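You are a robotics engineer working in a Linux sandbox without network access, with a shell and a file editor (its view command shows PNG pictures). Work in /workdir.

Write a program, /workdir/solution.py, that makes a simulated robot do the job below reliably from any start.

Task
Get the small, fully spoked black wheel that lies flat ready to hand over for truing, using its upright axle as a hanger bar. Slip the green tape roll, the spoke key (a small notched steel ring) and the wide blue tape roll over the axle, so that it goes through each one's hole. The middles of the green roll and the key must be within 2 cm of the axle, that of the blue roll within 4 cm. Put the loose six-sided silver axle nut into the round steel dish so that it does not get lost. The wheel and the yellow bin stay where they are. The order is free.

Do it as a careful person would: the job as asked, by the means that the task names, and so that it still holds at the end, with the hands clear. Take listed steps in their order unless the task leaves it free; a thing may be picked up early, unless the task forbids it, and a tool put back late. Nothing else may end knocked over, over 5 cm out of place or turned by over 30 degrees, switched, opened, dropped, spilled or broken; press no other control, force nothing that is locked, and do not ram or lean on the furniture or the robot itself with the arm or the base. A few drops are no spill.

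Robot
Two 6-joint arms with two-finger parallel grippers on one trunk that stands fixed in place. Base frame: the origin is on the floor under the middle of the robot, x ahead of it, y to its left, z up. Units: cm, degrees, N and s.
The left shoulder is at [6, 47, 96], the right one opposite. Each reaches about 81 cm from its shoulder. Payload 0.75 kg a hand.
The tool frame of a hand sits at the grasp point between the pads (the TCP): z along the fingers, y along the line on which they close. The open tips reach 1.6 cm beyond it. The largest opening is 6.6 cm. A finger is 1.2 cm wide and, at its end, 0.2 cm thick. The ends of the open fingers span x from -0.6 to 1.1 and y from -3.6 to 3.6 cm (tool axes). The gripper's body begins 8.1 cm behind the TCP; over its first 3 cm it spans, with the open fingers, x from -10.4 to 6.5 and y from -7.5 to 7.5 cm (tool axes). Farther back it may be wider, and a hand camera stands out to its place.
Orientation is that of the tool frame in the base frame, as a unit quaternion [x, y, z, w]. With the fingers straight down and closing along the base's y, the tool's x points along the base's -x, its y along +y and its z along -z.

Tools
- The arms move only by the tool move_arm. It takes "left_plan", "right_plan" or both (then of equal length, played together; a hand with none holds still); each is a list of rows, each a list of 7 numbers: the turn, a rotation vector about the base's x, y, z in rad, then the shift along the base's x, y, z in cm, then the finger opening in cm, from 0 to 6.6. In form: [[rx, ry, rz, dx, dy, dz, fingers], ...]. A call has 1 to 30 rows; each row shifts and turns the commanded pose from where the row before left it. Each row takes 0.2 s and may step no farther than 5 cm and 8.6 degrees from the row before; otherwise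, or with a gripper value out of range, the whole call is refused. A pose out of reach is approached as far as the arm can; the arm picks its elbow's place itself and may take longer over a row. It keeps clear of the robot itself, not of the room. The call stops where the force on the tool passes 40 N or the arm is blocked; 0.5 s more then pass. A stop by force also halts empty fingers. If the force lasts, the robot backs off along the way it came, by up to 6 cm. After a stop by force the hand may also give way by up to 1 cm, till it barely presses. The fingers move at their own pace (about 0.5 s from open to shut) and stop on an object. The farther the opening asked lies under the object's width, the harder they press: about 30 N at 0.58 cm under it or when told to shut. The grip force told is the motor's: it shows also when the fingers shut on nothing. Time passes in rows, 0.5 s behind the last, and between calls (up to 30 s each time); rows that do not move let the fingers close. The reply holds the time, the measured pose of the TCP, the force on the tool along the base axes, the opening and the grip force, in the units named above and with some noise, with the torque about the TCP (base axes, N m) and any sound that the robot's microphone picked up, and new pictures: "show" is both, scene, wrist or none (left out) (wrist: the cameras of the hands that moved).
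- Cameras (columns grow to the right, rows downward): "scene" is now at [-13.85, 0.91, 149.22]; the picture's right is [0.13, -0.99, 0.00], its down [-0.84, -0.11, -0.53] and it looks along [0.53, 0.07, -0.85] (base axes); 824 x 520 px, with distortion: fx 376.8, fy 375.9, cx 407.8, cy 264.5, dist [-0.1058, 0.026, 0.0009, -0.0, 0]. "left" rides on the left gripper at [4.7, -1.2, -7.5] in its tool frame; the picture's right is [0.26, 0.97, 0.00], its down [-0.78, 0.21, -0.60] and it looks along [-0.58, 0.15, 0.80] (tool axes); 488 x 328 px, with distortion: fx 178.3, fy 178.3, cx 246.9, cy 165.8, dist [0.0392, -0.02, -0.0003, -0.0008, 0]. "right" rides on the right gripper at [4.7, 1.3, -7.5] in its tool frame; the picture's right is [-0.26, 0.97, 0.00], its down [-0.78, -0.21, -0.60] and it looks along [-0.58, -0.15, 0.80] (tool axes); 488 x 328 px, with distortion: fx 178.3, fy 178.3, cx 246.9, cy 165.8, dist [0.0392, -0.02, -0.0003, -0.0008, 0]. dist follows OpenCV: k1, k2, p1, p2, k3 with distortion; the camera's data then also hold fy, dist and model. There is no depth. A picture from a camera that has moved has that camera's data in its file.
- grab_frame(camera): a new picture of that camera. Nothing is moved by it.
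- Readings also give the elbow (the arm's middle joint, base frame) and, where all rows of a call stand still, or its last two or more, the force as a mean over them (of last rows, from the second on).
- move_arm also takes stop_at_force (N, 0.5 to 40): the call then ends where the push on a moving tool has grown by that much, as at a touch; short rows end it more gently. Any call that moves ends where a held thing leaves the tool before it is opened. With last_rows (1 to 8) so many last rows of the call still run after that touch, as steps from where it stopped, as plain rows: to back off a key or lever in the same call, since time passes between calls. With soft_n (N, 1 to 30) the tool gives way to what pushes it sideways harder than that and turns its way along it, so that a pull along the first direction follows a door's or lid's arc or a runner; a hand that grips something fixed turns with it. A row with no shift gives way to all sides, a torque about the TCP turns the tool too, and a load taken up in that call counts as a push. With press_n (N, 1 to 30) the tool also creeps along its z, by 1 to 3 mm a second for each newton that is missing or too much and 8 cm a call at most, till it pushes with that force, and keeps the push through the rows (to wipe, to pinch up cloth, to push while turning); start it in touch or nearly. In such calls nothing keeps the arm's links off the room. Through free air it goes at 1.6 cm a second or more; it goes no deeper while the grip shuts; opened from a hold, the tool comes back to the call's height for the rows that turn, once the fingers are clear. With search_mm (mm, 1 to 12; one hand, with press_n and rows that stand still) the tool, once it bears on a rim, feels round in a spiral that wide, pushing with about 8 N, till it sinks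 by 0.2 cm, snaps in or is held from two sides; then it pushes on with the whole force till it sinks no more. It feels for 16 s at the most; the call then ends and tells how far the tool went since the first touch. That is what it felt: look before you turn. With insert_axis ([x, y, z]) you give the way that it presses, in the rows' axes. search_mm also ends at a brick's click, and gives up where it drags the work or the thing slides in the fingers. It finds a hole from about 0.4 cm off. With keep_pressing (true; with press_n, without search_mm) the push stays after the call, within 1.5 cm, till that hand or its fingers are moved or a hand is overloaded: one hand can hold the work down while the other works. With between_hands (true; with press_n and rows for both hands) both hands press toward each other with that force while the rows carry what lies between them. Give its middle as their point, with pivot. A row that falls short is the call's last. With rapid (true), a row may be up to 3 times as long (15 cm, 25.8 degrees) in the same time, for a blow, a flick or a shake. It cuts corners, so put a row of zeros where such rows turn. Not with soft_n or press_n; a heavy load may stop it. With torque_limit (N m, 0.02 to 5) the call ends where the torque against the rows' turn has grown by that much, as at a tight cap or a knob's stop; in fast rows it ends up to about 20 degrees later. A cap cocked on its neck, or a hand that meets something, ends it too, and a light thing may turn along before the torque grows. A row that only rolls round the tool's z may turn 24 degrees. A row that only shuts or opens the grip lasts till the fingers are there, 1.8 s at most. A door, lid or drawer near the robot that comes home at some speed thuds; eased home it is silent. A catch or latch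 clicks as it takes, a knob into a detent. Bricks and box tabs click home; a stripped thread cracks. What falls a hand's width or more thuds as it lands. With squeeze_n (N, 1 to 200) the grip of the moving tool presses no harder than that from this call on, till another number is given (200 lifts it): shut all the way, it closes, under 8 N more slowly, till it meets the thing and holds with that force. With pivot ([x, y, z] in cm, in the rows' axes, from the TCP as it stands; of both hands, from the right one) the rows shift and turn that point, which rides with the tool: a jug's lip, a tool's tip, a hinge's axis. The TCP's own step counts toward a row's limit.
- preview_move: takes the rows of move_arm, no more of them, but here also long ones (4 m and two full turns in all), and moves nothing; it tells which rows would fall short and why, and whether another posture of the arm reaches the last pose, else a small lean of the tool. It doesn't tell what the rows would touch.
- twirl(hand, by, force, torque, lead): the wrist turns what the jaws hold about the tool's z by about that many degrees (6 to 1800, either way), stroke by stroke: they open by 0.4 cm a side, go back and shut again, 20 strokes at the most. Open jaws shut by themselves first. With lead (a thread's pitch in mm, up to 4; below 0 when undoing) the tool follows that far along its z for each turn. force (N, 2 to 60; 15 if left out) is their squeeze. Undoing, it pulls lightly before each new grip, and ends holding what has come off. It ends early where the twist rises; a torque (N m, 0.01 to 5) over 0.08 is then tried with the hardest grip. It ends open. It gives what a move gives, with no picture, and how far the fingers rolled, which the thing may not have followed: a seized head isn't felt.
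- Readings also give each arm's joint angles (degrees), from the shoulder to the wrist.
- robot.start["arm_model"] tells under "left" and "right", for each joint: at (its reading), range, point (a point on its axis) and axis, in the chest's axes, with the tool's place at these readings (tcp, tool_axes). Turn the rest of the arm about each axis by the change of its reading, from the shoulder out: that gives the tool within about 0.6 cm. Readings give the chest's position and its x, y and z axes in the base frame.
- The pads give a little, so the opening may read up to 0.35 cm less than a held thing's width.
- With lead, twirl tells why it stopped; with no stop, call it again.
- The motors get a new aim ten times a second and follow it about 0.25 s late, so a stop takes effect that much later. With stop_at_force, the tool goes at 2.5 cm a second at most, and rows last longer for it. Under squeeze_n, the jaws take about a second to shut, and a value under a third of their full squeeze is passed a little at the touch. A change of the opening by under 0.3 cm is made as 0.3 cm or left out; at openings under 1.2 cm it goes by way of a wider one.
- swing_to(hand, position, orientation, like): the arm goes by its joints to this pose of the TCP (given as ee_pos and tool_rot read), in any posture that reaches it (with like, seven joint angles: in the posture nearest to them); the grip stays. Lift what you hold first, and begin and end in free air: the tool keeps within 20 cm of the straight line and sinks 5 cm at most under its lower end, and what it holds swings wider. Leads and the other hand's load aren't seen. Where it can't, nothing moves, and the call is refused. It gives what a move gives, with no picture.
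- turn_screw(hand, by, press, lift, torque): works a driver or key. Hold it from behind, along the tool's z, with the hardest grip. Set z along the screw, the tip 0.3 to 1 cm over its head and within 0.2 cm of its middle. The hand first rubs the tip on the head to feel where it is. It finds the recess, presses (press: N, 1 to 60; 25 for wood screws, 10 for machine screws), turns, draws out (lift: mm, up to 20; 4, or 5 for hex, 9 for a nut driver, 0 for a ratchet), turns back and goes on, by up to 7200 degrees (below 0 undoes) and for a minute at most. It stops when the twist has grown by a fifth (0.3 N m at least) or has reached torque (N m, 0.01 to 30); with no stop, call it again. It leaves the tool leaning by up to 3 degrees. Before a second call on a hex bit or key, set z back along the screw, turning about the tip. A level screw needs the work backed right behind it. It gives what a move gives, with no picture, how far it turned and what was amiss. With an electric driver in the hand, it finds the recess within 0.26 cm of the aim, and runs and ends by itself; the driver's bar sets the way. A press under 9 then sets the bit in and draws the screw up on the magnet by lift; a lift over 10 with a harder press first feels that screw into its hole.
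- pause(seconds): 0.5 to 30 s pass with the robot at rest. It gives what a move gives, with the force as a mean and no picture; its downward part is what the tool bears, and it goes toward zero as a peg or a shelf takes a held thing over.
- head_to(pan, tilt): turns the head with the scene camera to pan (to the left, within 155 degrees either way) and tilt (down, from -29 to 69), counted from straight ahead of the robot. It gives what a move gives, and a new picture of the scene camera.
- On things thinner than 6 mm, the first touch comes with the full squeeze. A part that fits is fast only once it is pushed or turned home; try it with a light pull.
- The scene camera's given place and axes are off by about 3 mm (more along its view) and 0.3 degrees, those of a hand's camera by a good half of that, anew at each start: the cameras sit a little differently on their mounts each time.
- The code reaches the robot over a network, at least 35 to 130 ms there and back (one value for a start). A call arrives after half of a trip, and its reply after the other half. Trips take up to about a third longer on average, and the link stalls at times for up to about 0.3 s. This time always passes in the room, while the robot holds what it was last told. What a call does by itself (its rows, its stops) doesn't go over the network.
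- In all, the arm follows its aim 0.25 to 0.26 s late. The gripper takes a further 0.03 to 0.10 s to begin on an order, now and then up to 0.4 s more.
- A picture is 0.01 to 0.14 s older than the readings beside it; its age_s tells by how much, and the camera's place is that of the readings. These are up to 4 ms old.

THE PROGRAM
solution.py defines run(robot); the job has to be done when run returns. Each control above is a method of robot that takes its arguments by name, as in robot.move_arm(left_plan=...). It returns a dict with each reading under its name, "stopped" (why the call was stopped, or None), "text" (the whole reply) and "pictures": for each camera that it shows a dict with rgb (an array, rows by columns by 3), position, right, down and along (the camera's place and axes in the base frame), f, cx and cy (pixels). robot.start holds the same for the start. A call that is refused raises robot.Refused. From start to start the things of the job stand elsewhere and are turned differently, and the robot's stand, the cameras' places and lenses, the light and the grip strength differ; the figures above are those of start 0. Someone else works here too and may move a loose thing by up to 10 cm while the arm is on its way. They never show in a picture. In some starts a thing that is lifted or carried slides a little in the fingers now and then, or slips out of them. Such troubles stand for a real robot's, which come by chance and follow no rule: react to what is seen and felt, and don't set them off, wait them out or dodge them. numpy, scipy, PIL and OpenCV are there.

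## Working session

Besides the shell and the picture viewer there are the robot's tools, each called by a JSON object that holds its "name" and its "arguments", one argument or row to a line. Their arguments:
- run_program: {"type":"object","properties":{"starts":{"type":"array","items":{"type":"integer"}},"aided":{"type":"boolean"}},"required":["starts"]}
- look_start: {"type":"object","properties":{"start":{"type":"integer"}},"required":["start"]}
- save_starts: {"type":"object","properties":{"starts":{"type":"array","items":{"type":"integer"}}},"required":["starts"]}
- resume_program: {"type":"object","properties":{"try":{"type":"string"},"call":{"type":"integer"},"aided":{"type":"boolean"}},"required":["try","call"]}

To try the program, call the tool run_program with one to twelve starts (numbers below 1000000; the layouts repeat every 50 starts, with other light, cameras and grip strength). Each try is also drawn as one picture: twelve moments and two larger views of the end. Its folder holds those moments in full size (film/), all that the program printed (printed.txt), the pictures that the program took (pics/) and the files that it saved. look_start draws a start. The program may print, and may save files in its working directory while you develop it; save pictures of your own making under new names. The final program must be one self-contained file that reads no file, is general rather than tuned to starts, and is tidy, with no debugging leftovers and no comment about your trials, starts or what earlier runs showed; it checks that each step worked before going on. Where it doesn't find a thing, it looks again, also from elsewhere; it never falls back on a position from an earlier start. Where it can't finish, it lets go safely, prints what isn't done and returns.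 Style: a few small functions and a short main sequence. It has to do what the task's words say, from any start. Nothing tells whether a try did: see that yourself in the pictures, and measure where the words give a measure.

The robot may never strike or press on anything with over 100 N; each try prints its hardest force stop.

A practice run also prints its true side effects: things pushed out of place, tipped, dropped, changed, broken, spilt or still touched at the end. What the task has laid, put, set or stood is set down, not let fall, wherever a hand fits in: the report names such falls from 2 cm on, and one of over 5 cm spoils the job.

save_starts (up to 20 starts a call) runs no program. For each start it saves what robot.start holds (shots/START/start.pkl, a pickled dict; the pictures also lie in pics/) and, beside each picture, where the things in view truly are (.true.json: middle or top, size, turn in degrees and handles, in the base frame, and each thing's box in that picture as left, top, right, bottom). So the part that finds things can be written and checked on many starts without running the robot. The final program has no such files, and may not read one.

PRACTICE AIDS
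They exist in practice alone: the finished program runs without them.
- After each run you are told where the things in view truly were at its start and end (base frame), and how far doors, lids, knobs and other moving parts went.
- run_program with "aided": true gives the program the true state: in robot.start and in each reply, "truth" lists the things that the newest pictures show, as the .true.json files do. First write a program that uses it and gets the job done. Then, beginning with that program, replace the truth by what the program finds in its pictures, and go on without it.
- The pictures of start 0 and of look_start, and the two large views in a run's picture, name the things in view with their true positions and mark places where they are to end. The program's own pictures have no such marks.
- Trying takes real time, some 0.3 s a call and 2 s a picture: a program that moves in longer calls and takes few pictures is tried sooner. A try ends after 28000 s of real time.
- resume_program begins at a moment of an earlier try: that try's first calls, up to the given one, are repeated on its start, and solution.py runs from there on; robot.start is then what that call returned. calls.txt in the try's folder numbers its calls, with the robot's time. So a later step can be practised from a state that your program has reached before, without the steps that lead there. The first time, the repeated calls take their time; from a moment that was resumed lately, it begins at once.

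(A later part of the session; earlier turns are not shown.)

View /workdir/v/z0.png

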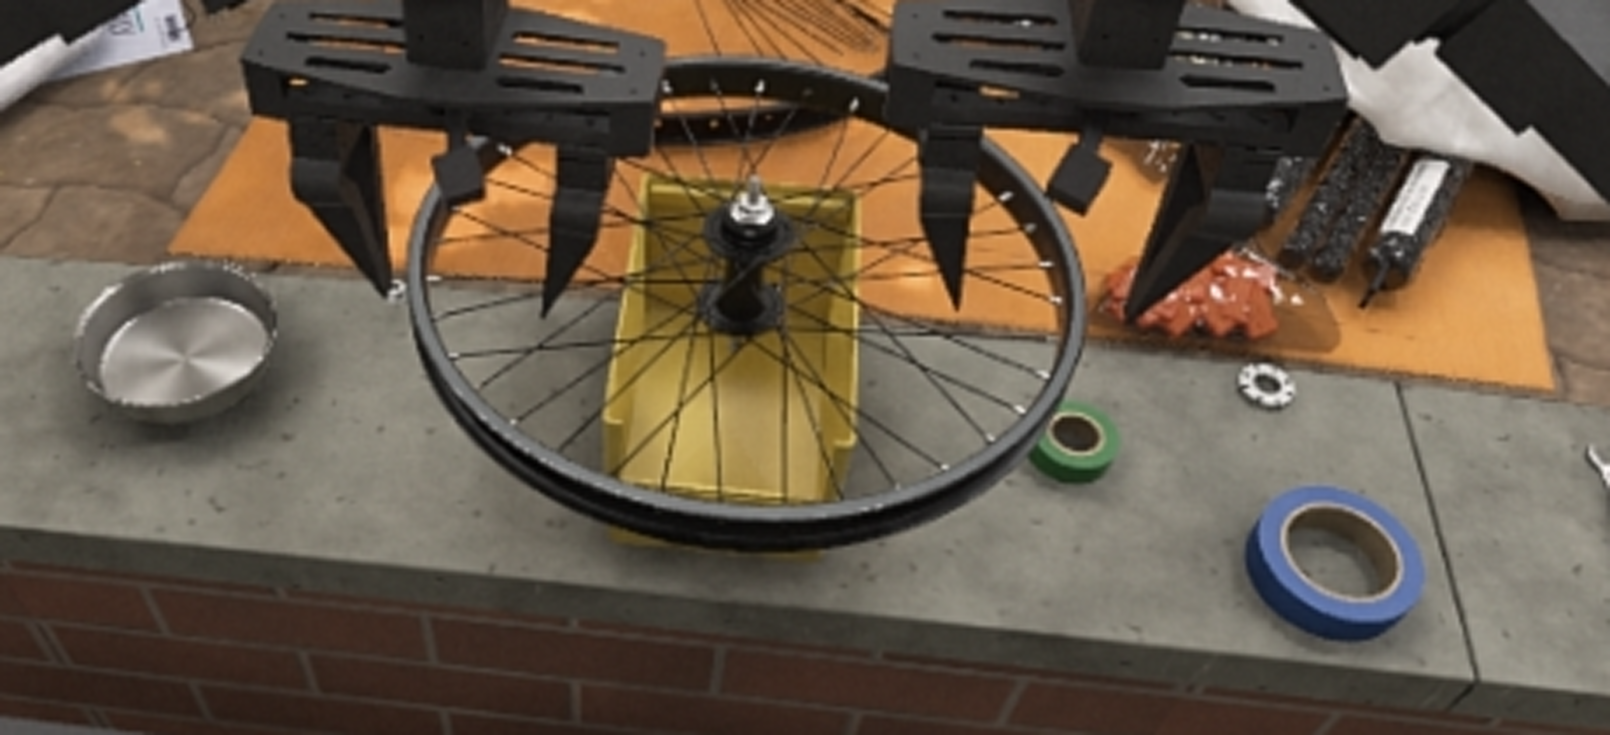

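View /workdir/v/g0.png

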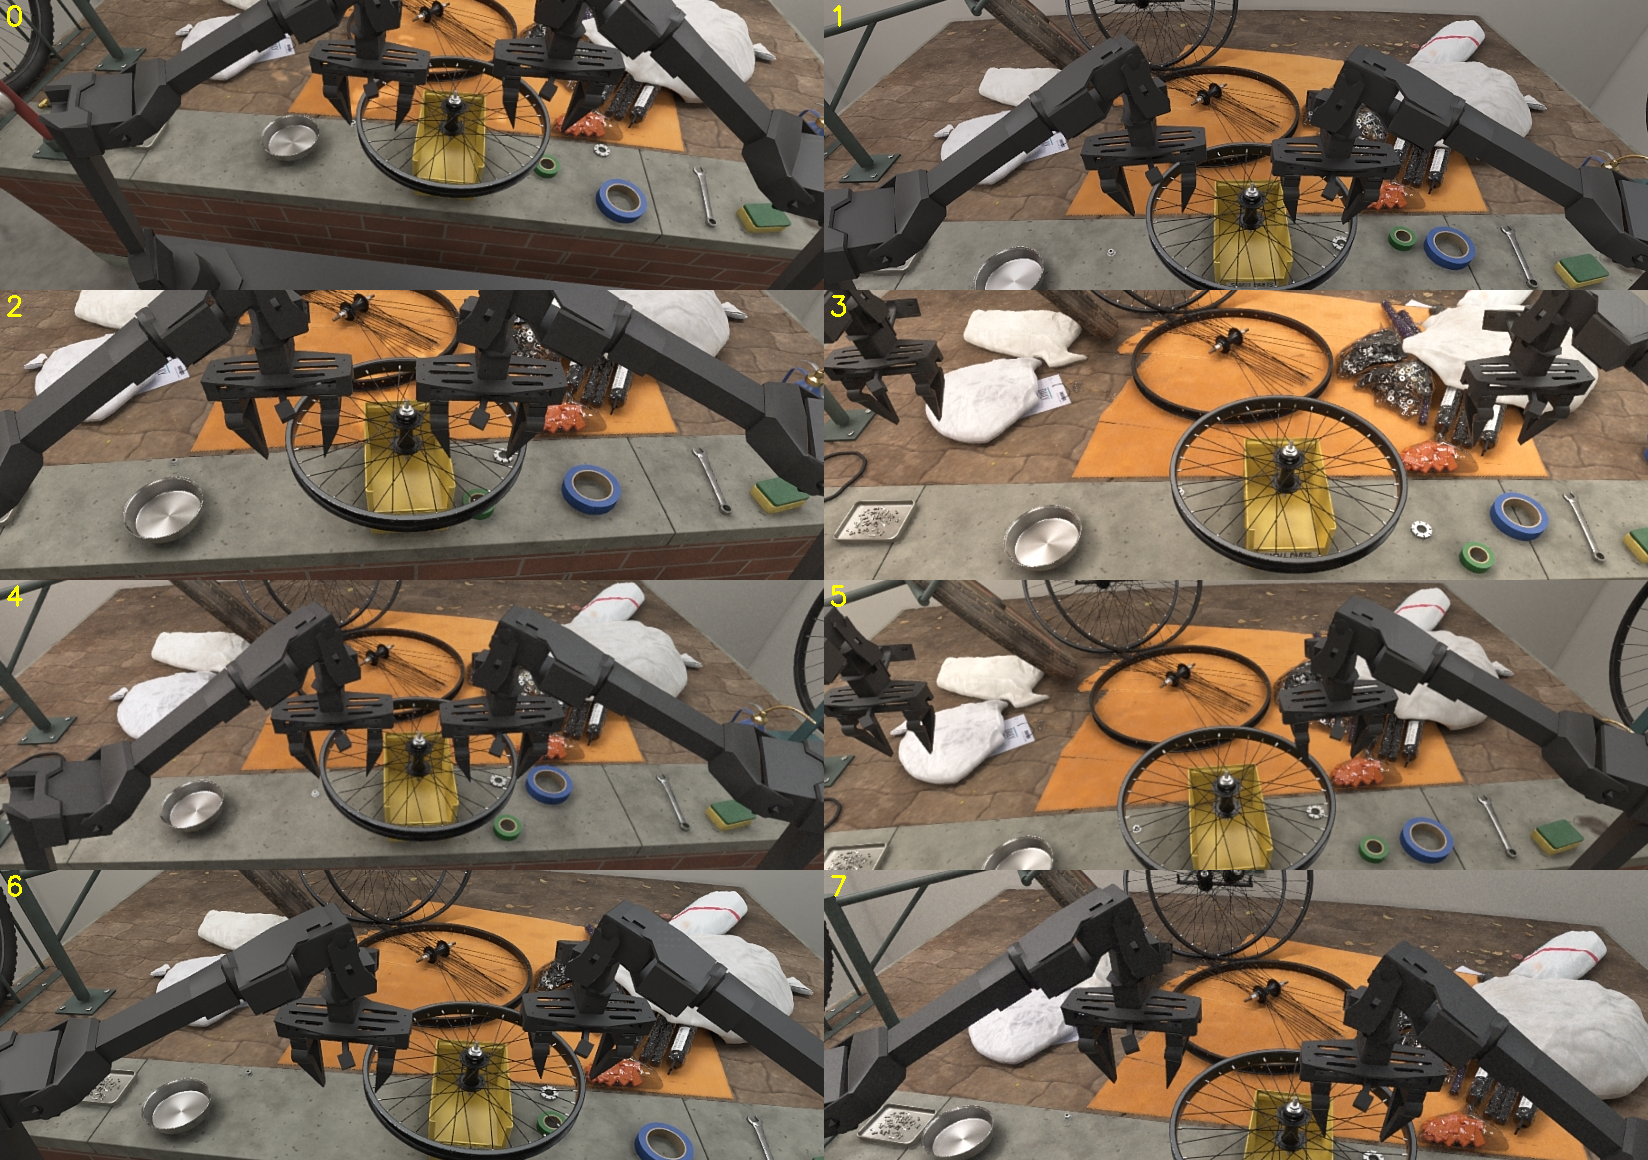

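```bash
cd /workdir; cat > common.py <<'E'
import json,pickle,glob,os,numpy as np,cv2
NAMES={'front axle nut':'nut','insulating tape':'green','masking tape':'blue','parts bin':'bin','small laced wheel':'wheel','spoke key':'key','steel parts dish':'dish'}
def load(s): return pickle.load(open(f'/workdir/shots/{s}/start.pkl','rb'))
def truth(s):
    th={}
    for c in ('scene','left','right'):
        for t in json.load(open(f'/workdir/shots/{s}/pics/000_{c}.true.json'))['things']: th[NAMES.get(t['name'],t['name'])]=t
    return th
E
python3 - <<'E'
from common import *
for s in range(40):
    t=truth(s); w=np.array(t['wheel']['centre'][:2])
    o=f'{s:2d} {w} '
    for k in ('green','key','blue','nut','dish'):
        d=np.array(t[k]['centre'][:2])-w
        r=np.hypot(*d)
        o+=f"{k} ({d[0]:5.1f},{d[1]:5.1f}) {r:4.1f}{'*' if r<22 else ' '} "
    print(o)
t=truth(38); print(t['nipple tray'] if 'nipple tray' in t else t.keys()); print([v for k,v in t.items() if k not in NAMES.values()])
E
```

```text
 0 [50.  0.] green (  1.0,-24.6) 24.6  key (  9.1,-40.0) 41.0  blue ( -7.5,-41.8) 42.5  nut ( 10.5, 26.3) 28.3  dish (  0.9, 40.3) 40.3  
 1 [45. -5.] green (  3.3,-36.8) 36.9  key (  2.3,-21.8) 21.9* blue (  0.0,-47.3) 47.3  nut (  0.8, 31.8) 31.8  dish ( -7.8, 51.9) 52.5  
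 2 [50. -5.] green ( -6.2,-13.6) 14.9* key (  6.9,-21.1) 22.2  blue ( -4.0,-36.7) 36.9  nut ( 10.3, 48.9) 50.0  dish ( -5.3, 46.0) 46.3  
 3 [ 45. -10.] green (-10.1,-37.4) 38.7  key ( -2.9,-28.3) 28.4  blue (  0.0,-50.3) 50.3  nut (  8.4, 21.3) 22.9  dish ( -5.9, 46.5) 46.9  
 4 [50. -5.] green ( -9.1,-20.0) 22.0* key (  6.1,-20.9) 21.8* blue (  3.8,-33.3) 33.5  nut (  3.8, 25.1) 25.4  dish ( -1.4, 53.3) 53.3  
 5 [40. -5.] green ( -6.0,-31.7) 32.3  key (  6.1,-21.5) 22.3  blue ( -5.0,-44.6) 44.9  nut (  5.4, 20.5) 21.2* dish ( -4.9, 44.2) 44.5  
 6 [50. -5.] green ( -0.3,-18.3) 18.3* key (  9.5,-18.9) 21.2* blue ( -4.3,-41.2) 41.4  nut (  9.1, 52.0) 52.8  dish ( -5.2, 62.4) 62.6  
 7 [45.  0.] green ( -9.0,-15.8) 18.2* key (  7.4,-17.4) 18.9* blue ( -4.4,-31.7) 32.0  nut (  9.7, 49.2) 50.1  dish ( -1.3, 68.7) 68.7  
 8 [ 45. -10.] green (  0.0,-14.4) 14.4* key ( -3.0,-23.9) 24.1  blue ( -7.7,-41.7) 42.4  nut (  9.6, 49.9) 50.8  dish ( -8.4, 57.4) 58.0  
 9 [ 45. -10.] green (-12.1,-17.4) 21.2* key (  6.0,-12.8) 14.1* blue ( -1.9,-39.9) 39.9  nut ( -0.6, 41.5) 41.5  dish ( -2.8, 62.4) 62.5  
10 [45. -5.] green ( -9.6,-13.3) 16.4* key (  9.9,-12.4) 15.9* blue ( -3.3,-37.9) 38.0  nut ( -5.7, 46.0) 46.4  dish (  5.5, 67.0) 67.2  
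11 [45.  0.] green ( -8.9,-17.4) 19.5* key (  7.5,-18.6) 20.1* blue (  2.6,-39.8) 39.9  nut (  0.3, 42.4) 42.4  dish (  1.9, 65.1) 65.1  
12 [40. -5.] green ( -4.7,-17.4) 18.0* key (  6.8,-20.0) 21.1* blue ( -7.4,-40.7) 41.4  nut ( -7.0, 39.2) 39.8  dish (  0.3, 59.1) 59.1  
13 [45. -5.] green (-11.3,-25.4) 27.8  key (  4.5,-15.2) 15.9* blue (  3.9,-36.3) 36.5  nut ( 10.4, 47.2) 48.3  dish ( -5.4, 60.3) 60.5  
14 [40. -5.] green (-10.8,-31.8) 33.6  key ( -1.0,-23.8) 23.8  blue ( -1.6,-45.7) 45.7  nut (  9.9, 34.4) 35.8  dish ( -7.6, 53.3) 53.8  
15 [45. -5.] green (-10.0,-32.6) 34.1  key (  0.2,-20.9) 20.9* blue (  1.3,-38.6) 38.6  nut ( -0.3, 34.9) 34.9  dish ( -3.4, 58.7) 58.8  
16 [45. -5.] green ( -3.6,-27.2) 27.4  key (  0.9,-37.7) 37.7  blue (  0.0,-48.4) 48.4  nut (  4.2, 11.3) 12.1* dish ( -3.6, 42.8) 43.0  
17 [40. -5.] green ( -7.1,-22.7) 23.8  key ( -0.9,-12.9) 12.9* blue ( -8.3,-36.9) 37.8  nut (  5.7, 34.7) 35.2  dish (  3.8, 58.6) 58.7  
18 [45.  0.] green ( -1.8,-36.3) 36.3  key (  1.4,-24.0) 24.0  blue (  0.0,-48.9) 48.9  nut (  2.0, 16.3) 16.4* dish ( -7.6, 45.9) 46.5  
19 [45. -5.] green ( -4.1,-34.7) 34.9  key (  7.8,-41.7) 42.4  blue (  0.0,-51.3) 51.3  nut ( -2.6, 24.2) 24.3  dish (  2.8, 39.1) 39.2  
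20 [50.  0.] green ( -7.3,-39.7) 40.4  key (  8.0,-41.2) 42.0  blue (  0.0,-50.9) 50.9  nut (  1.1, 19.3) 19.3* dish ( -8.0, 41.6) 42.4  
21 [50. -5.] green (-11.5,-24.9) 27.4  key ( -2.4,-14.0) 14.2* blue (  3.0,-31.9) 32.0  nut (  8.7, 39.5) 40.4  dish (  0.2, 59.0) 59.0  
22 [50.  0.] green (-11.9,-26.0) 28.6  key ( -2.8,-14.5) 14.8* blue ( -4.0,-41.2) 41.4  nut ( -1.4, 30.3) 30.3  dish ( -5.9, 51.1) 51.4  
23 [40.  0.] green (  4.4,-28.2) 28.5  key ( -7.6,-16.3) 18.0* blue (  1.8,-44.5) 44.5  nut (  1.7, 34.5) 34.5  dish ( -6.6, 48.6) 49.0  
24 [45. -5.] green ( -3.7,-35.7) 35.9  key (  6.0,-31.2) 31.8  blue (  0.0,-55.4) 55.4  nut (  5.7, 12.5) 13.7* dish ( -2.2, 26.2) 26.3  
25 [ 45. -10.] green ( -8.9,-18.3) 20.3* key (  0.6,-19.4) 19.4* blue ( -3.9,-44.4) 44.6  nut (  6.7, 53.4) 53.8  dish ( -7.0, 53.3) 53.8  
26 [50.  0.] green ( -0.3,-16.8) 16.8* key (  0.3,-26.1) 26.1  blue (  0.4,-37.4) 37.4  nut (  1.5, 48.5) 48.5  dish ( -1.9, 62.5) 62.5  
27 [ 45. -10.] green ( -3.7,-14.9) 15.4* key (  2.5,-24.6) 24.7  blue ( -3.9,-37.2) 37.4  nut (  7.4, 38.3) 39.0  dish ( -7.3, 49.2) 49.7  
28 [ 45. -10.] green (-10.9,-40.8) 42.2  key (  6.2,-27.7) 28.4  blue (  2.6,-45.6) 45.7  nut (  5.1, 15.5) 16.3* dish ( -3.7, 47.6) 47.7  
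29 [45. -5.] green ( -4.5,-17.2) 17.8* key (  8.4,-17.2) 19.1* blue (  1.4,-44.1) 44.1  nut (  8.7, 44.7) 45.5  dish (  6.5, 63.1) 63.4  
30 [50. -5.] green (-11.8,-15.1) 19.2* key ( 10.2,-11.8) 15.6* blue ( -0.7,-37.7) 37.7  nut (  5.4, 38.3) 38.7  dish ( -4.2, 64.9) 65.0  
31 [45. -5.] green (-10.9,-16.1) 19.4* key (  9.9,-19.8) 22.1  blue ( -7.0,-29.9) 30.7  nut (  9.7, 33.6) 35.0  dish ( -1.1, 63.1) 63.1  
32 [50. -5.] green (-10.6,-27.6) 29.6  key ( -8.2,-38.4) 39.3  blue (  0.0,-49.8) 49.8  nut ( 10.7, 37.9) 39.4  dish ( -3.6, 46.9) 47.0  
33 [45. -5.] green (-10.0,-29.9) 31.5  key (  8.7,-14.7) 17.1* blue (  4.7,-34.0) 34.3  nut ( -5.9, 41.5) 41.9  dish (  8.2, 59.4) 60.0  
34 [40. -5.] green (-11.1,-33.2) 35.0  key (  5.6,-43.9) 44.3  blue (  0.0,-54.8) 54.8  nut ( -0.9, 20.3) 20.3* dish (  2.5, 43.0) 43.1  
35 [40. -5.] green ( -8.6,-25.2) 26.6  key (  4.8,-22.1) 22.6  blue (  0.9,-42.8) 42.8  nut ( 10.4, 30.0) 31.8  dish ( -5.8, 33.8) 34.3  
36 [45.  0.] green ( -8.3,-30.2) 31.3  key (  6.9,-23.2) 24.2  blue (  0.0,-48.0) 48.0  nut ( -1.0, 16.1) 16.1* dish ( -0.2, 26.7) 26.7  
37 [40. -5.] green ( -5.1,-26.8) 27.3  key (  9.1,-37.7) 38.8  blue ( -3.9,-43.9) 44.1  nut ( -3.8, 34.7) 34.9  dish ( -5.3, 52.4) 52.7  
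38 [ 40. -10.] green (  1.2,-38.5) 38.5  key ( -2.4,-29.5) 29.6  blue (  0.0,-49.1) 49.1  nut ( -4.5, 26.4) 26.8  dish ( -1.6, 43.6) 43.6  
39 [50. -5.] green ( -9.4,-18.8) 21.0* key (  0.0,-31.7) 31.7  blue ( -1.7,-46.0) 46.0  nut (-11.6, 36.7) 38.5  dish ( -3.2, 50.0) 50.1  
{'name': 'nipple tray', 'centre': [40.5, 77.0, 78.8], 'size': [15.0, 11.0, 1.6], 'yaw': -90.0, 'tilt': 0, 'foot_top_z': [78.0, 79.6]}
[{'name': 'reflector bag', 'centre': [58.2, -46.4, 81.1], 'size': [19.0, 10.8, 5.4], 'yaw': -90.0, 'tilt': 0, 'foot_top_z': [78.4, 83.8], 'box': [207, 109, 282, 160]}, {'name': 'nipple tray', 'centre': [40.5, 77.0, 78.8], 'size': [15.0, 11.0, 1.6], 'yaw': -90.0, 'tilt': 0, 'foot_top_z': [78.0, 79.6]}]
```

View /workdir/v/g3.png

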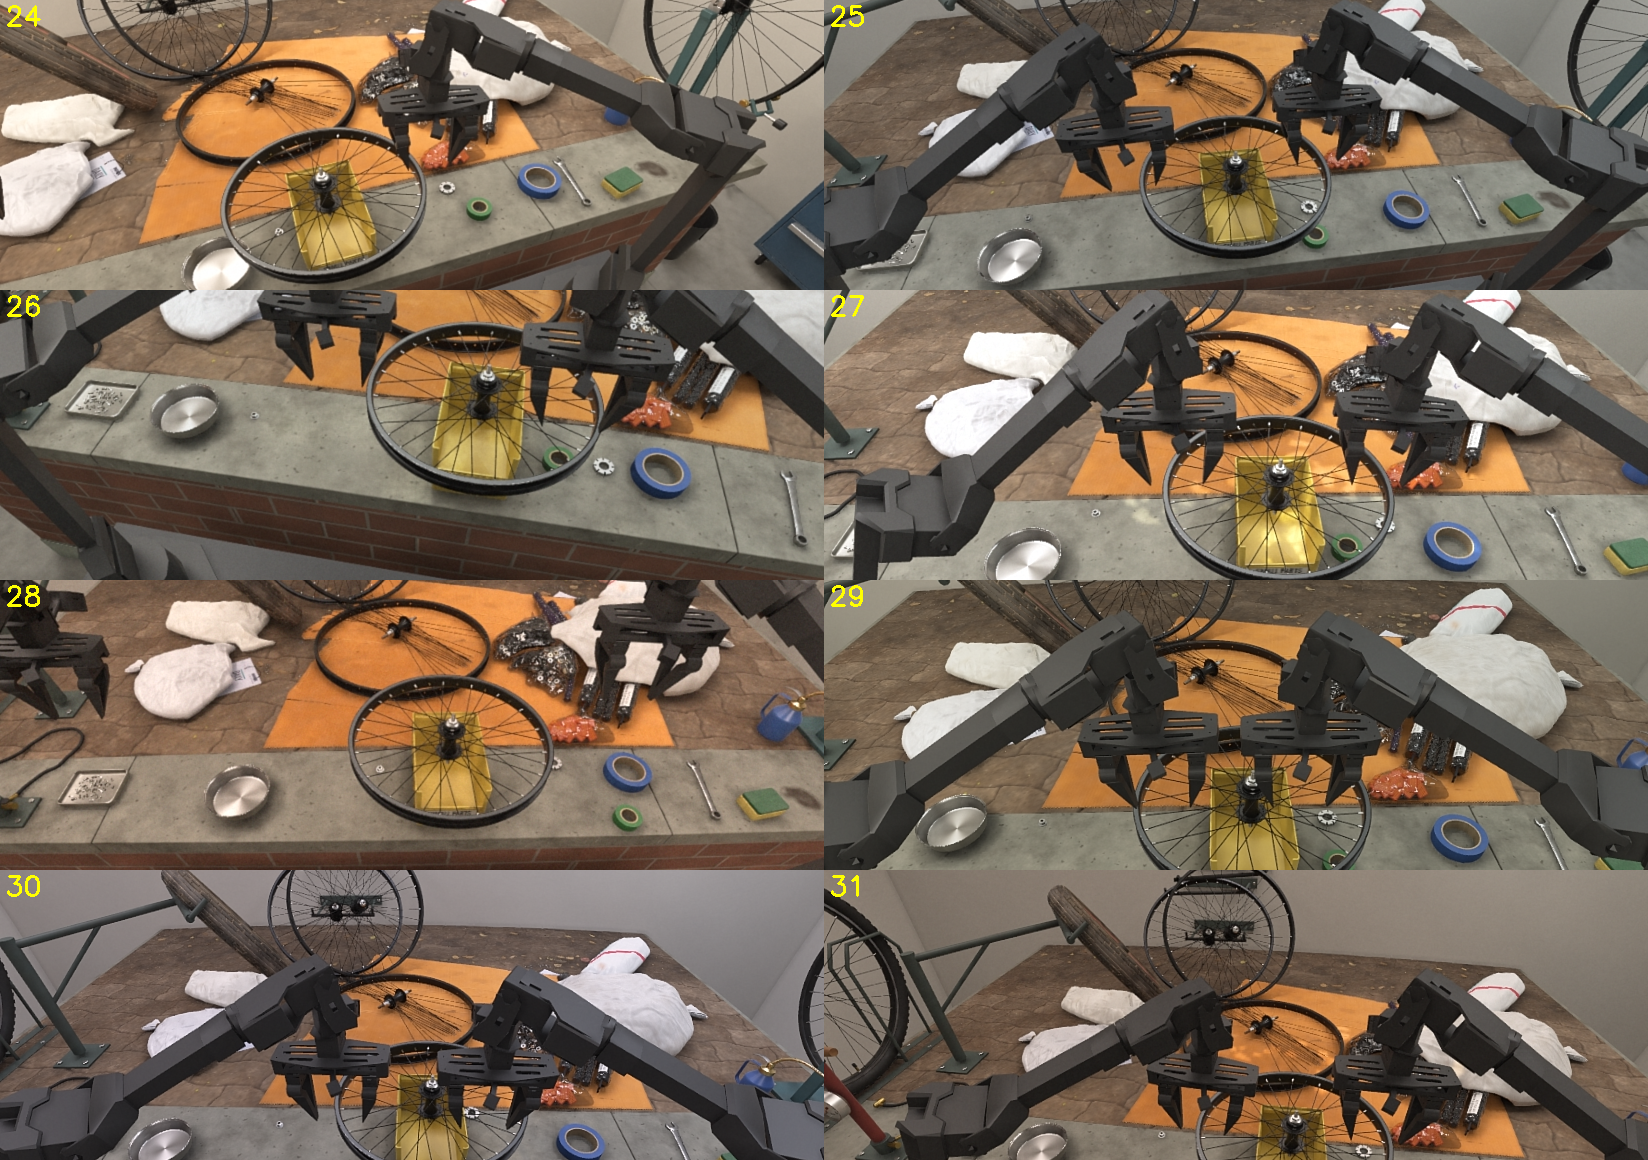

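```bash
cd /workdir
cat > xlib.py <<'E'
import numpy as np, pickle, cv2
from scipy.spatial.transform import Rotation as Rot
LOG=[]
def pose(r,h): return np.array(r[h+'_ee_pos']),Rot.from_quat(r[h+'_tool_rot'])
def tool(az,tilt,roll=0):
    return Rot.from_euler('z',az,degrees=True)*Rot.from_euler('y',180-tilt,degrees=True)*Rot.from_euler('z',roll,degrees=True)
class X:
    def __init__(s,robot):
        s.r=robot; s.last=robot.start
        s.cmd={h:pose(s.last,h) for h in('left','right')}; s.w={'left':6.6,'right':6.6}
    def rec(s,tag,r):
        LOG.append((tag,r,dict(s.cmd))); 
        if 'left_ee_pos' in r or 'right_ee_pos' in r: s.last={**s.last,**r}
        return r
    def go(s,h,p,R,w=None,step=3,ang=6,hold=2,**kw):
        p0,R0=s.cmd[h]; p=np.array(p,float)
        if w is not None: s.w[h]=w
        rv=(R*R0.inv()).as_rotvec(); d=p-p0
        n=int(max(1,np.ceil(np.linalg.norm(d)/step),np.ceil(np.degrees(np.linalg.norm(rv))/ang)))
        rows=[[*(rv/n),*(d/n),s.w[h]]]*n+[[0,0,0,0,0,0,s.w[h]]]*hold
        rows=[[float(v) for v in r] for r in rows]
        s.cmd[h]=(p,R)
        for i in range(0,len(rows),30):
            r=s.rec('go',s.r.move_arm(**{h+'_plan':rows[i:i+30]},**kw))
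        pm,Rm=pose(r,h)
        print(h,'cmd',p.round(2),'err',(pm-p).round(2),np.degrees((Rm*R.inv()).as_rotvec()).round(2),'F',r[h+'_ft_force'],'q',r[h+'_joint angles'],'w',r[h+'_width'],r[h+'_finger_force'],r['stopped'])
        return r
    def grab(s,c): return s.rec('grab',s.r.grab_frame(camera=c))
    def head(s,p,t): return s.rec('head',s.r.head_to(pan=p,tilt=t))
    def save(s): pickle.dump(LOG,open('log.pkl','wb'))
E
cat > mk.sh <<'E'
#!/bin/bash
# builds an exploratory solution.py from xlib.py and a snippet
cat xlib.py "$1" > solution.py
E
chmod +x mk.sh
cat > x1.py <<'E'
def run(robot):
    x=X(robot)
    try:
        print([m for m in dir(robot) if not m.startswith('_')])
        r=x.go('left',[30,45,112],tool(0,0)); print(r['text']); print(r.keys())
        r=x.go('left',[30,45,112],tool(0,0))
        r=x.go('right',[25,-15,118],tool(0,0))
        r=x.head(-10,40); print(r['text']); print(r.keys())
        r=x.go('right',[25,-15,118],tool(90,0)); r=x.grab('scene'); print(r['text']); print(r.keys())
        r=x.go('right',[25,-5,125],tool(90,90)); x.grab('scene')
        r=x.go('right',[25,-5,125],tool(90,90,45)); x.grab('scene')
        r=x.go('right',[25,-5,125],tool(90,90,90)); x.grab('scene')
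        r=x.go('right',[25,-5,125],tool(90,90,0),w=0); x.grab('scene'); x.grab('right')
        r=x.go('right',[25,-5,125],tool(90,90,-45)); x.grab('scene')
        r=x.go('right',[25,-5,125],tool(90,90,-90)); x.grab('scene')
        r=x.go('right',[35,-10,115],tool(45,37,180-180),w=6.6); x.grab('right')
        r=x.go('right',[50,0,108],tool(45,0)); x.grab('right')
        r=x.go('right',[50,0,103],tool(45,0)); x.grab('right');x.grab('scene')
        r=x.go('right',[46,-4,103],tool(45,25)); x.grab('right');x.grab('scene')
        r=x.go('right',[35,-40,112],tool(0,0));
        x.go('right',[42.5,-41.8,90],tool(0,0)); x.grab('right');x.grab('scene')
        x.go('right',[59,-40,90],tool(0,0)); x.grab('right')
        x.go('right',[59,-40,82],tool(0,0)); x.grab('right')
        x.go('right',[59,-40,100],tool(0,0));
    finally: x.save()
E
./mk.sh x1.py
```

```text
(no output)
```

{"name": "run_program", "arguments": {
  "starts": [0],
  "aided": true
}}

```text
start 0: the program ran to its end; ended at 54 s after 38 calls; force stops 0; side effects: none; picture: runs/003_start0/film.png
truly, at the start (base frame, cm): front axle nut middle [60.5, 26.3, 78.4], turned -144.0 degrees; steel parts dish middle [50.9, 40.3, 80.1], turned -53.0 degrees; insulating tape middle [51.0, -24.6, 78.9], turned 44.0 degrees; small laced wheel middle [50.0, 0.0, 92.8], turned -90.0 degrees; spoke key middle [59.1, -40.0, 78.4], turned -95.0 degrees; masking tape middle [42.5, -41.8, 79.2], turned -28.0 degrees; parts bin middle [50.0, 0.0, 84.2], turned -90.0 degrees
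truly, at the end (base frame, cm): steel parts dish middle [50.9, 40.3, 80.1], turned -53.0 degrees; insulating tape middle [51.0, -24.6, 78.9], turned 44.0 degrees; small laced wheel middle [50.0, 0.0, 92.8], turned -90.0 degrees; spoke key middle [59.1, -40.0, 78.4], turned -95.0 degrees; masking tape middle [50.4, -38.4, 79.2], turned -27.0 degrees; reflector bag middle [68.2, -36.4, 81.1], turned -90.0 degrees; spanner middle [48.0, -65.0, 78.4], turned -8.0 degrees; black wrapped seat post middle [84.0, -53.2, 79.8], turned -90.0 degrees; sponge middle [42.0, -77.0, 79.6]; black wrapped seat post middle [85.4, -50.7, 79.8], turned -90.0 degrees; wrapped seat post middle [88.3, -41.1, 79.6], turned -90.0 degrees
])
right cmd [ 25. -15. 118.] err [-0.02  0.04 -0.07] [-0.65  1.62 -0.32] F [-6.2, -8.9, -12.1] q [58.8, 9.5, 0.0, 54.2, 1.2, 117.7, -30.4] w 6.6 0.1 None
taken
dict_keys(['stopped', 'text', 'taken', 'truth', 'pictures'])
right cmd [ 25.  -5. 125.] err [ 0.1  -0.17  0.29] [0.06 0.29 1.09] F [5.1, 2.0, 5.8] q [48.3, -12.5, 0.0, 105.0, 92.8, 42.9, -93.5] w 6.6 0.0 None
right cmd [ 25.  -5. 125.] err [0.23 0.01 0.12] [0.3  0.28 0.12] F [4.8, 2.5, 5.1] q [48.9, -12.5, 0.0, 105.5, 93.8, 41.4, -49.6] w 6.6 0.0 None
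right cmd [ 25.  -5. 125.] err [ 0.29  0.1  -0.3 ] [-0.32  0.65 -0.49] F [5.5, 4.3, 1.1] q [49.2, -12.5, 0.0, 106.0, 93.6, 40.5, -4.3] w 6.6 0.1 None
right cmd [ 25.  -5. 125.] err [ 0.02 -0.1  -0.21] [-0.34  0.8   0.92] F [-4.3, -5.7, -4.0] q [48.6, -12.6, 0.0, 105.7, 92.8, 42.4, -93.5] w 0.0 21.9 None
right cmd [ 25.  -5. 125.] err [-0.05 -0.13 -0.25] [-1.29  1.06  1.33] F [-4.3, -6.0, -5.3] q [48.5, -12.5, 0.0, 105.2, 90.9, 42.8, -136.3] w 0.0 22.3 None
right cmd [ 25.  -5. 125.] err [ 0.06 -0.12 -0.15] [-2.84  3.97  0.89] F [-2.6, -7.0, -7.1] q [48.5, -12.5, 0.0, 103.9, 87.2, 42.4, -175.0] w 0.0 21.6 None
right cmd [ 35. -10. 115.] err [-0.15 -0.37  0.24] [ 1.96  2.16 -1.23] F [-7.7, -11.5, -10.8] q [53.3, -1.6, 0.0, 81.9, -3.9, 63.0, 11.1] w 6.55 0.1 None
right cmd [ 50.   0. 108.] err [-7.34 -5.23  3.22] [ 13.52 -10.71  -2.9 ] F [-13.3, -13.7, -10.3] q [48.6, 39.2, 0.0, 21.2, 0.5, 102.4, 6.6] w 6.55 0.1 None
right cmd [ 50.   0. 103.] err [-7.01 -4.86  1.9 ] [12.4 -9.8 -3.1] F [20.6, 22.3, 10.5] q [48.6, 32.9, 0.0, 45.2, 0.4, 86.2, 6.7] w 6.55 0.0 None
right cmd [ 46.  -4. 103.] err [-7.24 -5.01  2.57] [13.37 -9.49 -1.7 ] F [9.6, 12.0, 3.9] q [50.0, 2.9, 0.0, 96.8, -3.1, 39.2, 9.1] w 6.55 0.0 None
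right cmd [ 35. -40. 112.] err [-7.22 -5.1   3.45] [  1.73 -17.15  -2.76] F [1.1, 2.5, -7.7] q [5.2, -34.7, 0.0, 104.2, -0.2, 93.2, 7.8] w 6.55 0.0 None
right cmd [ 42.5 -41.8  90. ] err [-7.76 -5.03  4.29] [  1.84 -18.41  -2.65] F [1.8, 1.1, 8.7] q [-0.9, -19.8, 0.0, 135.6, 2.3, 45.9, 0.5] w 6.55 0.1 None
right cmd [ 59. -40.  90.] err [-7.87 -5.37  3.69] [  1.84 -17.84  -2.76] F [-14.2, -2.5, -3.0] q [1.6, 10.7, 0.0, 102.3, 1.3, 49.2, 3.7] w 6.55 0.1 None
right cmd [ 59. -40.  82.] err [-7.54 -5.25  4.06] [  1.84 -18.18  -2.88] F [2.5, 0.2, 7.3] q [1.9, 18.1, 0.0, 107.9, 1.3, 35.8, 3.7] w 6.55 0.0 None
right cmd [ 59. -40. 100.] err [-7.36 -5.2   2.3 ] [  1.84 -16.09  -2.76] F [0.0, -0.7, -8.6] q [1.8, 8.5, 0.0, 87.8, 1.0, 67.6, 4.3] w 6.55 0.0 None
```

```bash
cd /workdir; ls runs/003_start0 runs/003_start0/pics; head -c 5000 runs/003_start0/printed.txt; head -20 runs/003_start0/calls.txt
```

```text
runs/003_start0:
calls.txt
film
film.png
log.pkl
pics
printed.txt
solution.py

runs/003_start0/pics:
000_left.json
000_left.png
000_right.json
000_right.png
000_scene.json
000_scene.png
005_scene.json
005_scene.png
007_scene.json
007_scene.png
009_scene.json
009_scene.png
011_scene.json
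011_scene.png
013_scene.json
013_scene.png
015_scene.json
015_scene.png
016_right.json
016_right.png
018_scene.json
018_scene.png
020_scene.json
020_scene.png
023_right.json
023_right.png
025_right.json
025_right.png
027_right.json
027_right.png
028_scene.json
028_scene.png
030_right.json
030_right.png
031_scene.json
031_scene.png
035_right.json
035_right.png
036_scene.json
036_scene.png
038_right.json
038_right.png
040_right.json
040_right.png
['Refused', 'start']
left cmd [ 30.  45. 112.] err [0.32 0.21 0.12] [-0.57  0.57  0.11] F [8.9, -0.9, 4.6] q [3.6, -20.4, 0.0, 99.1, 0.7, 101.8, 3.8] w 6.6 0.0 None
time_s: 3.4
left_ee_pos: [30.32, 45.21, 112.12]
left_tool_rot: [-0.001, 1.0, -0.005, -0.005]
left_ft_force: [8.9, -0.9, 4.6]
left_mean force: [9.82, -1.38, 4.75]
left_wrist_torque: [0.06, -0.42, 0.04]
left_width: 6.6
left_finger_force: 0.0
left_joint angles: [3.6, -20.4, 0.0, 99.1, 0.7, 101.8, 3.8]
left_elbow: [1.12, 47.3, 126.2]
right_ee_pos: [26.76, -11.13, 114.31]
right_tool_rot: [-0.001, 1.0, -0.004, -0.004]
right_ft_force: [-3.2, -2.3, -3.7]
right_mean force: [-2.82, -3.22, -4.09]
right_wrist_torque: [0.17, -0.17, 0.01]
right_width: 6.6
right_finger_force: 0.0
right_joint angles: [59.9, 15.5, 0.0, 53.2, 0.2, 112.1, 59.8]
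right_elbow: [12.89, -35.1, 123.3]
left joints allow a turn about the tool's z of: [170.0, -170.0]
chest position: [-0.01, 0.02, 95.99]
chest axes: [[1.0, 0.0, 0.0], [0.0, 1.0, 0.0], [0.0, 0.0, 1.0]]
head pan, tilt: [7.5, 57.8]
dict_keys(['stopped', 'text', 'time_s', 'left_ee_pos', 'left_tool_rot', 'left_ft_force', 'left_mean force', 'left_wrist_torque', 'left_width', 'left_finger_force', 'left_joint angles', 'left_elbow', 'right_ee_pos', 'right_tool_rot', 'right_ft_force', 'right_mean force', 'right_wrist_torque', 'right_width', 'right_finger_force', 'right_joint angles', 'right_elbow', "left joints allow a turn about the tool's z of", 'chest position', 'chest axes', 'head pan, tilt', 'truth', 'pictures'])
left cmd [ 30.  45. 112.] err [0.3  0.22 0.11] [-0.69  0.57  0.11] F [7.5, -1.4, 4.5] q [3.6, -20.4, 0.0, 99.1, 0.7, 101.8, 3.8] w 6.6 0.0 None
right cmd [ 25. -15. 118.] err [ 0.27  0.56 -0.44] [-0.57  0.34  0.11] F [8.4, 16.2, 9.7] q [59.4, 9.9, 0.0, 54.4, 0.0, 116.4, 59.3] w 6.6 0.1 None
time_s: 7.3
left_ee_pos: [30.26, 45.24, 112.08]
left_tool_rot: [-0.001, 1.0, -0.006, -0.005]
left_ft_force: [7.1, -2.0, 3.1]
left_wrist_torque: [0.05, -0.34, 0.04]
left_width: 6.6
left_finger_force: 0.0
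left_joint angles: [3.6, -20.5, 0.0, 99.2, 0.7, 101.8, 3.8]
left_elbow: [1.12, 47.3, 126.2]
right_ee_pos: [25.28, -14.49, 117.58]
right_tool_rot: [-0.001, 1.0, -0.005, -0.003]
right_ft_force: [7.6, 15.7, 10.8]
right_wrist_torque: [0.18, -0.19, -0.05]
right_width: 6.6
right_finger_force: 0.0
right_joint angles: [59.4, 9.9, 0.0, 54.4, 0.0, 116.4, 59.2]
right_elbow: [11.6, -37.5, 124.52]
chest position: [-0.01, 0.02, 95.99]
chest axes: [[1.0, 0.0, 0.0], [0.0, 1.0, 0.0], [0.0, 0.0, 1.0]]
head pan, tilt: [-10.1, 40.0]
dict_keys(['stopped', 'text', 'time_s', 'left_ee_pos', 'left_tool_rot', 'left_ft_force', 'left_wrist_torque', 'left_width', 'left_finger_force', 'left_joint angles', 'left_elbow', 'right_ee_pos', 'right_tool_rot', 'right_ft_force', 'right_wrist_torque', 'right_width', 'right_finger_force', 'right_joint angles', 'right_elbow', 'chest position', 'chest axes', 'head pan, tilt', 'truth', 'pictures'])
right cmd [ 25. -15. 118.] err [-0.02  0.04 -0.07] [-0.65  1.62 -0.32] F [-6.2, -8.9, -12.1] q [58.8, 9.5, 0.0, 54.2, 1.2, 117.7, -30.4] w 6.6 0.1 None
taken
dict_keys(['stopped', 'text', 'taken', 'truth', 'pictures'])
right cmd [ 25.  -5. 125.] err [ 0.1  -0.17  0.29] [0.06 0.29 1.09] F [5.1, 2.0, 5.8] q [48.3, -12.5, 0.0, 105.0, 92.8, 42.9, -93.5] w 6.6 0.0 None
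right cmd [ 25.  -5. 125.] err [0.23 0.01 0.12] [0.3  0.28 0.12] F [4.8, 2.5, 5.1] q [48.9, -12.5, 0.0, 105.5, 93.8, 41.4, -49.6] w 6.6 0.0 None
right cmd [ 25.  -5. 125.] err [ 0.29  0.1  -0.3 ] [-0.32  0.65 -0.49] F [5.5, 4.3, 1.1] q [49.2, -12.5, 0.0, 106.0, 93.6, 40.5, -4.3] w 6.6 0.1 None
right cmd [ 25.  -5. 125.] err [ 0.02 -0.1  -0.21] [-0.34  0.8   0.92] F [-4.3, -5.7, -4.0] q [48.6, -12.6, 0.0, 105.7, 92.8, 42.4, -93.5] w 0.0 21.9 None
right cmd [ 25.  -5. 125.] err [-0.05 -0.13 -0.25] [-1.29  1.06  1.33] F [-4.3, -6.0, -5.3] q [48.5, -12.5, 0.0, 105.2, 90.9, 42.8, -136.3] w 0.0 22.3 None
right cmd [ 25.  -5. 125.] err [ 0.06 -0.12 -0.15] [-2.84  3.97  0.89] F [-2.6, -7.0, -7.1] q [48.5, -12.5, 0.0, 103.9, 87.2, 42.4, -175.0] w 0.0 21.6 None
right cmd [ 35. -10. 115.] err [-0.15 -0.37  0.24] [ 1.96  2.16 -1.23] F [-7.7, -11.5, -10.8] q [53.3, -1.6, 0.0, 81.9, -3.9, 63.0, 11.1] w 6.55 0.1 None
right cmd [ 50.   0. 108.] err [-7.34 -5.23  3.22] [ 13.52 -10.71  -2.9 ] F [-13.3, -13.7, -10.3] q [48.6, 39.2, 0.0, 21.2, 0.5, 102.4, 6.6] w 6.55 0.1 None
right cmd [ 50.   0. 103.] err [-7.01 -4.86  1.9 ] [12.4 -9.8 -3.1] F [20.6, 22.3, 10.5] q [48.6, 32.9, 0.0, 45.2, 0.4, 86.2, 6.7] w 6.55 0.0 None
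right cmd [ 46.  -4. 103.] err [-7.24 -5.01  2.57] [13.37 -9.49 -1.7 ] F [9.6, 12.0, 3.9] q [50.0, 2.9, 0.0, 96.8, -3.1, 39.2, 9.1] w 6.55 0.0 None
right cmd [ 35. -40. 112.] err [-7.22 -5.1   3.45] [  1.73 -17.15  -2.76] F [1.1, 2.5, -7.7] q [5.2, -34.7, 0.0, 104.2, -0.2, 93.2, 7.8] w 6.55 0.0 None
right cmd [ 42.5 -41.8  90. ] err [-7.76 -5.03  4.29] [  1.84 -18.41  -2.65] F [1.8, 1.1, 8.7] q [-0.9, -19.8, 0.0, 135.6, 2.3, 45.9, 0.5] w 6.55 0.1 None
right cmd [ 59. -40.  90.] 1 3.4 s move_arm
2 4.6 s move_arm
3 6.0 s move_arm
4 7.3 s head_to
5 11.3 s move_arm
6 11.4 s grab_frame
7 15.7 s move_arm
8 15.8 s grab_frame
9 18.4 s move_arm
10 18.5 s grab_frame
11 21.1 s move_arm
12 21.2 s grab_frame
13 25.2 s move_arm
14 25.3 s grab_frame
15 25.4 s grab_frame
16 28.1 s move_arm
17 28.2 s grab_frame
18 30.4 s move_arm
19 30.5 s grab_frame
20 35.7 s move_arm
```

View /workdir/runs/003_start0/film.png

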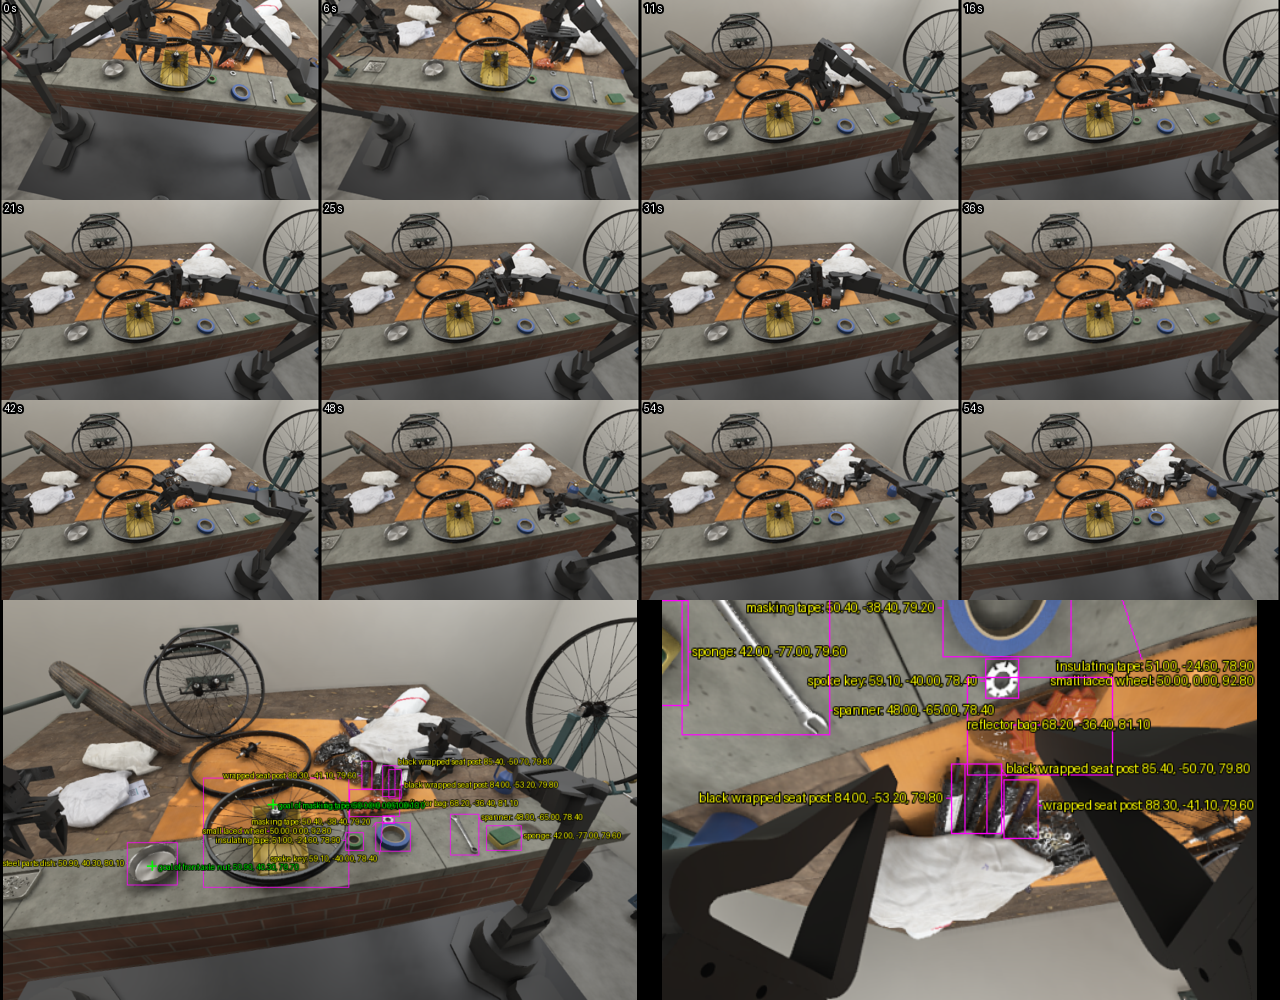

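```bash
cd /workdir; cat >> common.py <<'E'
from scipy.spatial.transform import Rotation as Rot
def K(p): return np.array([[p['f'],0,p['cx']],[0,p.get('fy',p['f']),p['cy']],[0,0,1.]])
def RC(p): return np.array([p['right'],p['down'],p['along']])
def proj(p,P):
    P=(np.atleast_2d(P)-p['position'])@RC(p).T
    return cv2.projectPoints(P.astype(float),np.zeros(3),np.zeros(3),K(p),np.array(p['dist'],float))[0][:,0]
def ray(p,uv):
    n=cv2.undistortPoints(np.atleast_2d(uv).astype(float)[:,None],K(p),np.array(p['dist'],float))[:,0]
    return np.c_[n,np.ones(len(n))]@RC(p)
def log(run): return pickle.load(open(glob.glob(f'/workdir/runs/{run}*/log.pkl')[0],'rb'))
def sheet(ims,cols,name):
    h=max(i.shape[0] for i in ims); w=max(i.shape[1] for i in ims)
    out=np.zeros((h*((len(ims)+cols-1)//cols),w*cols,3),np.uint8)
    for k,i in enumerate(ims): out[k//cols*h:k//cols*h+i.shape[0],k%cols*w:k%cols*w+i.shape[1]]=i
    cv2.imwrite('/workdir/v/'+name+'.png',out[...,::-1])
E
python3 - <<'E'
from common import *
L=log('003'); last=None; ims=[]
for tag,r,cmd in L:
    if 'right_ee_pos' in r: last=r
    if tag=='grab' and 'scene' in r['pictures']:
        p=r['pictures']['scene']; t=np.array(last['right_ee_pos']); R=Rot.from_quat(last['right_tool_rot']).as_matrix()
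        c=proj(p,t-R[:,2]*9)[0].astype(int); S=4
        im=cv2.getRectSubPix(p['rgb'],(150,150),(float(c[0]),float(c[1])))
        im=(255*(im/255)**0.6).astype(np.uint8)
        im=cv2.resize(im,None,fx=S*0.85,fy=S*0.85,interpolation=cv2.INTER_CUBIC)
        f=lambda P:tuple(((proj(p,t+R@np.array(P,float))[0]-c+75)*S*.85).astype(int))
        for a,col in (([5,0,0],(255,0,0)),([0,5,0],(0,255,0)),([0,0,-20],(0,0,255))): cv2.line(im,f([0,0,0]),f(a),col,1)
        ims.append(im)
sheet(ims[1:7],3,'a')
E
```

```text
(no output)
```

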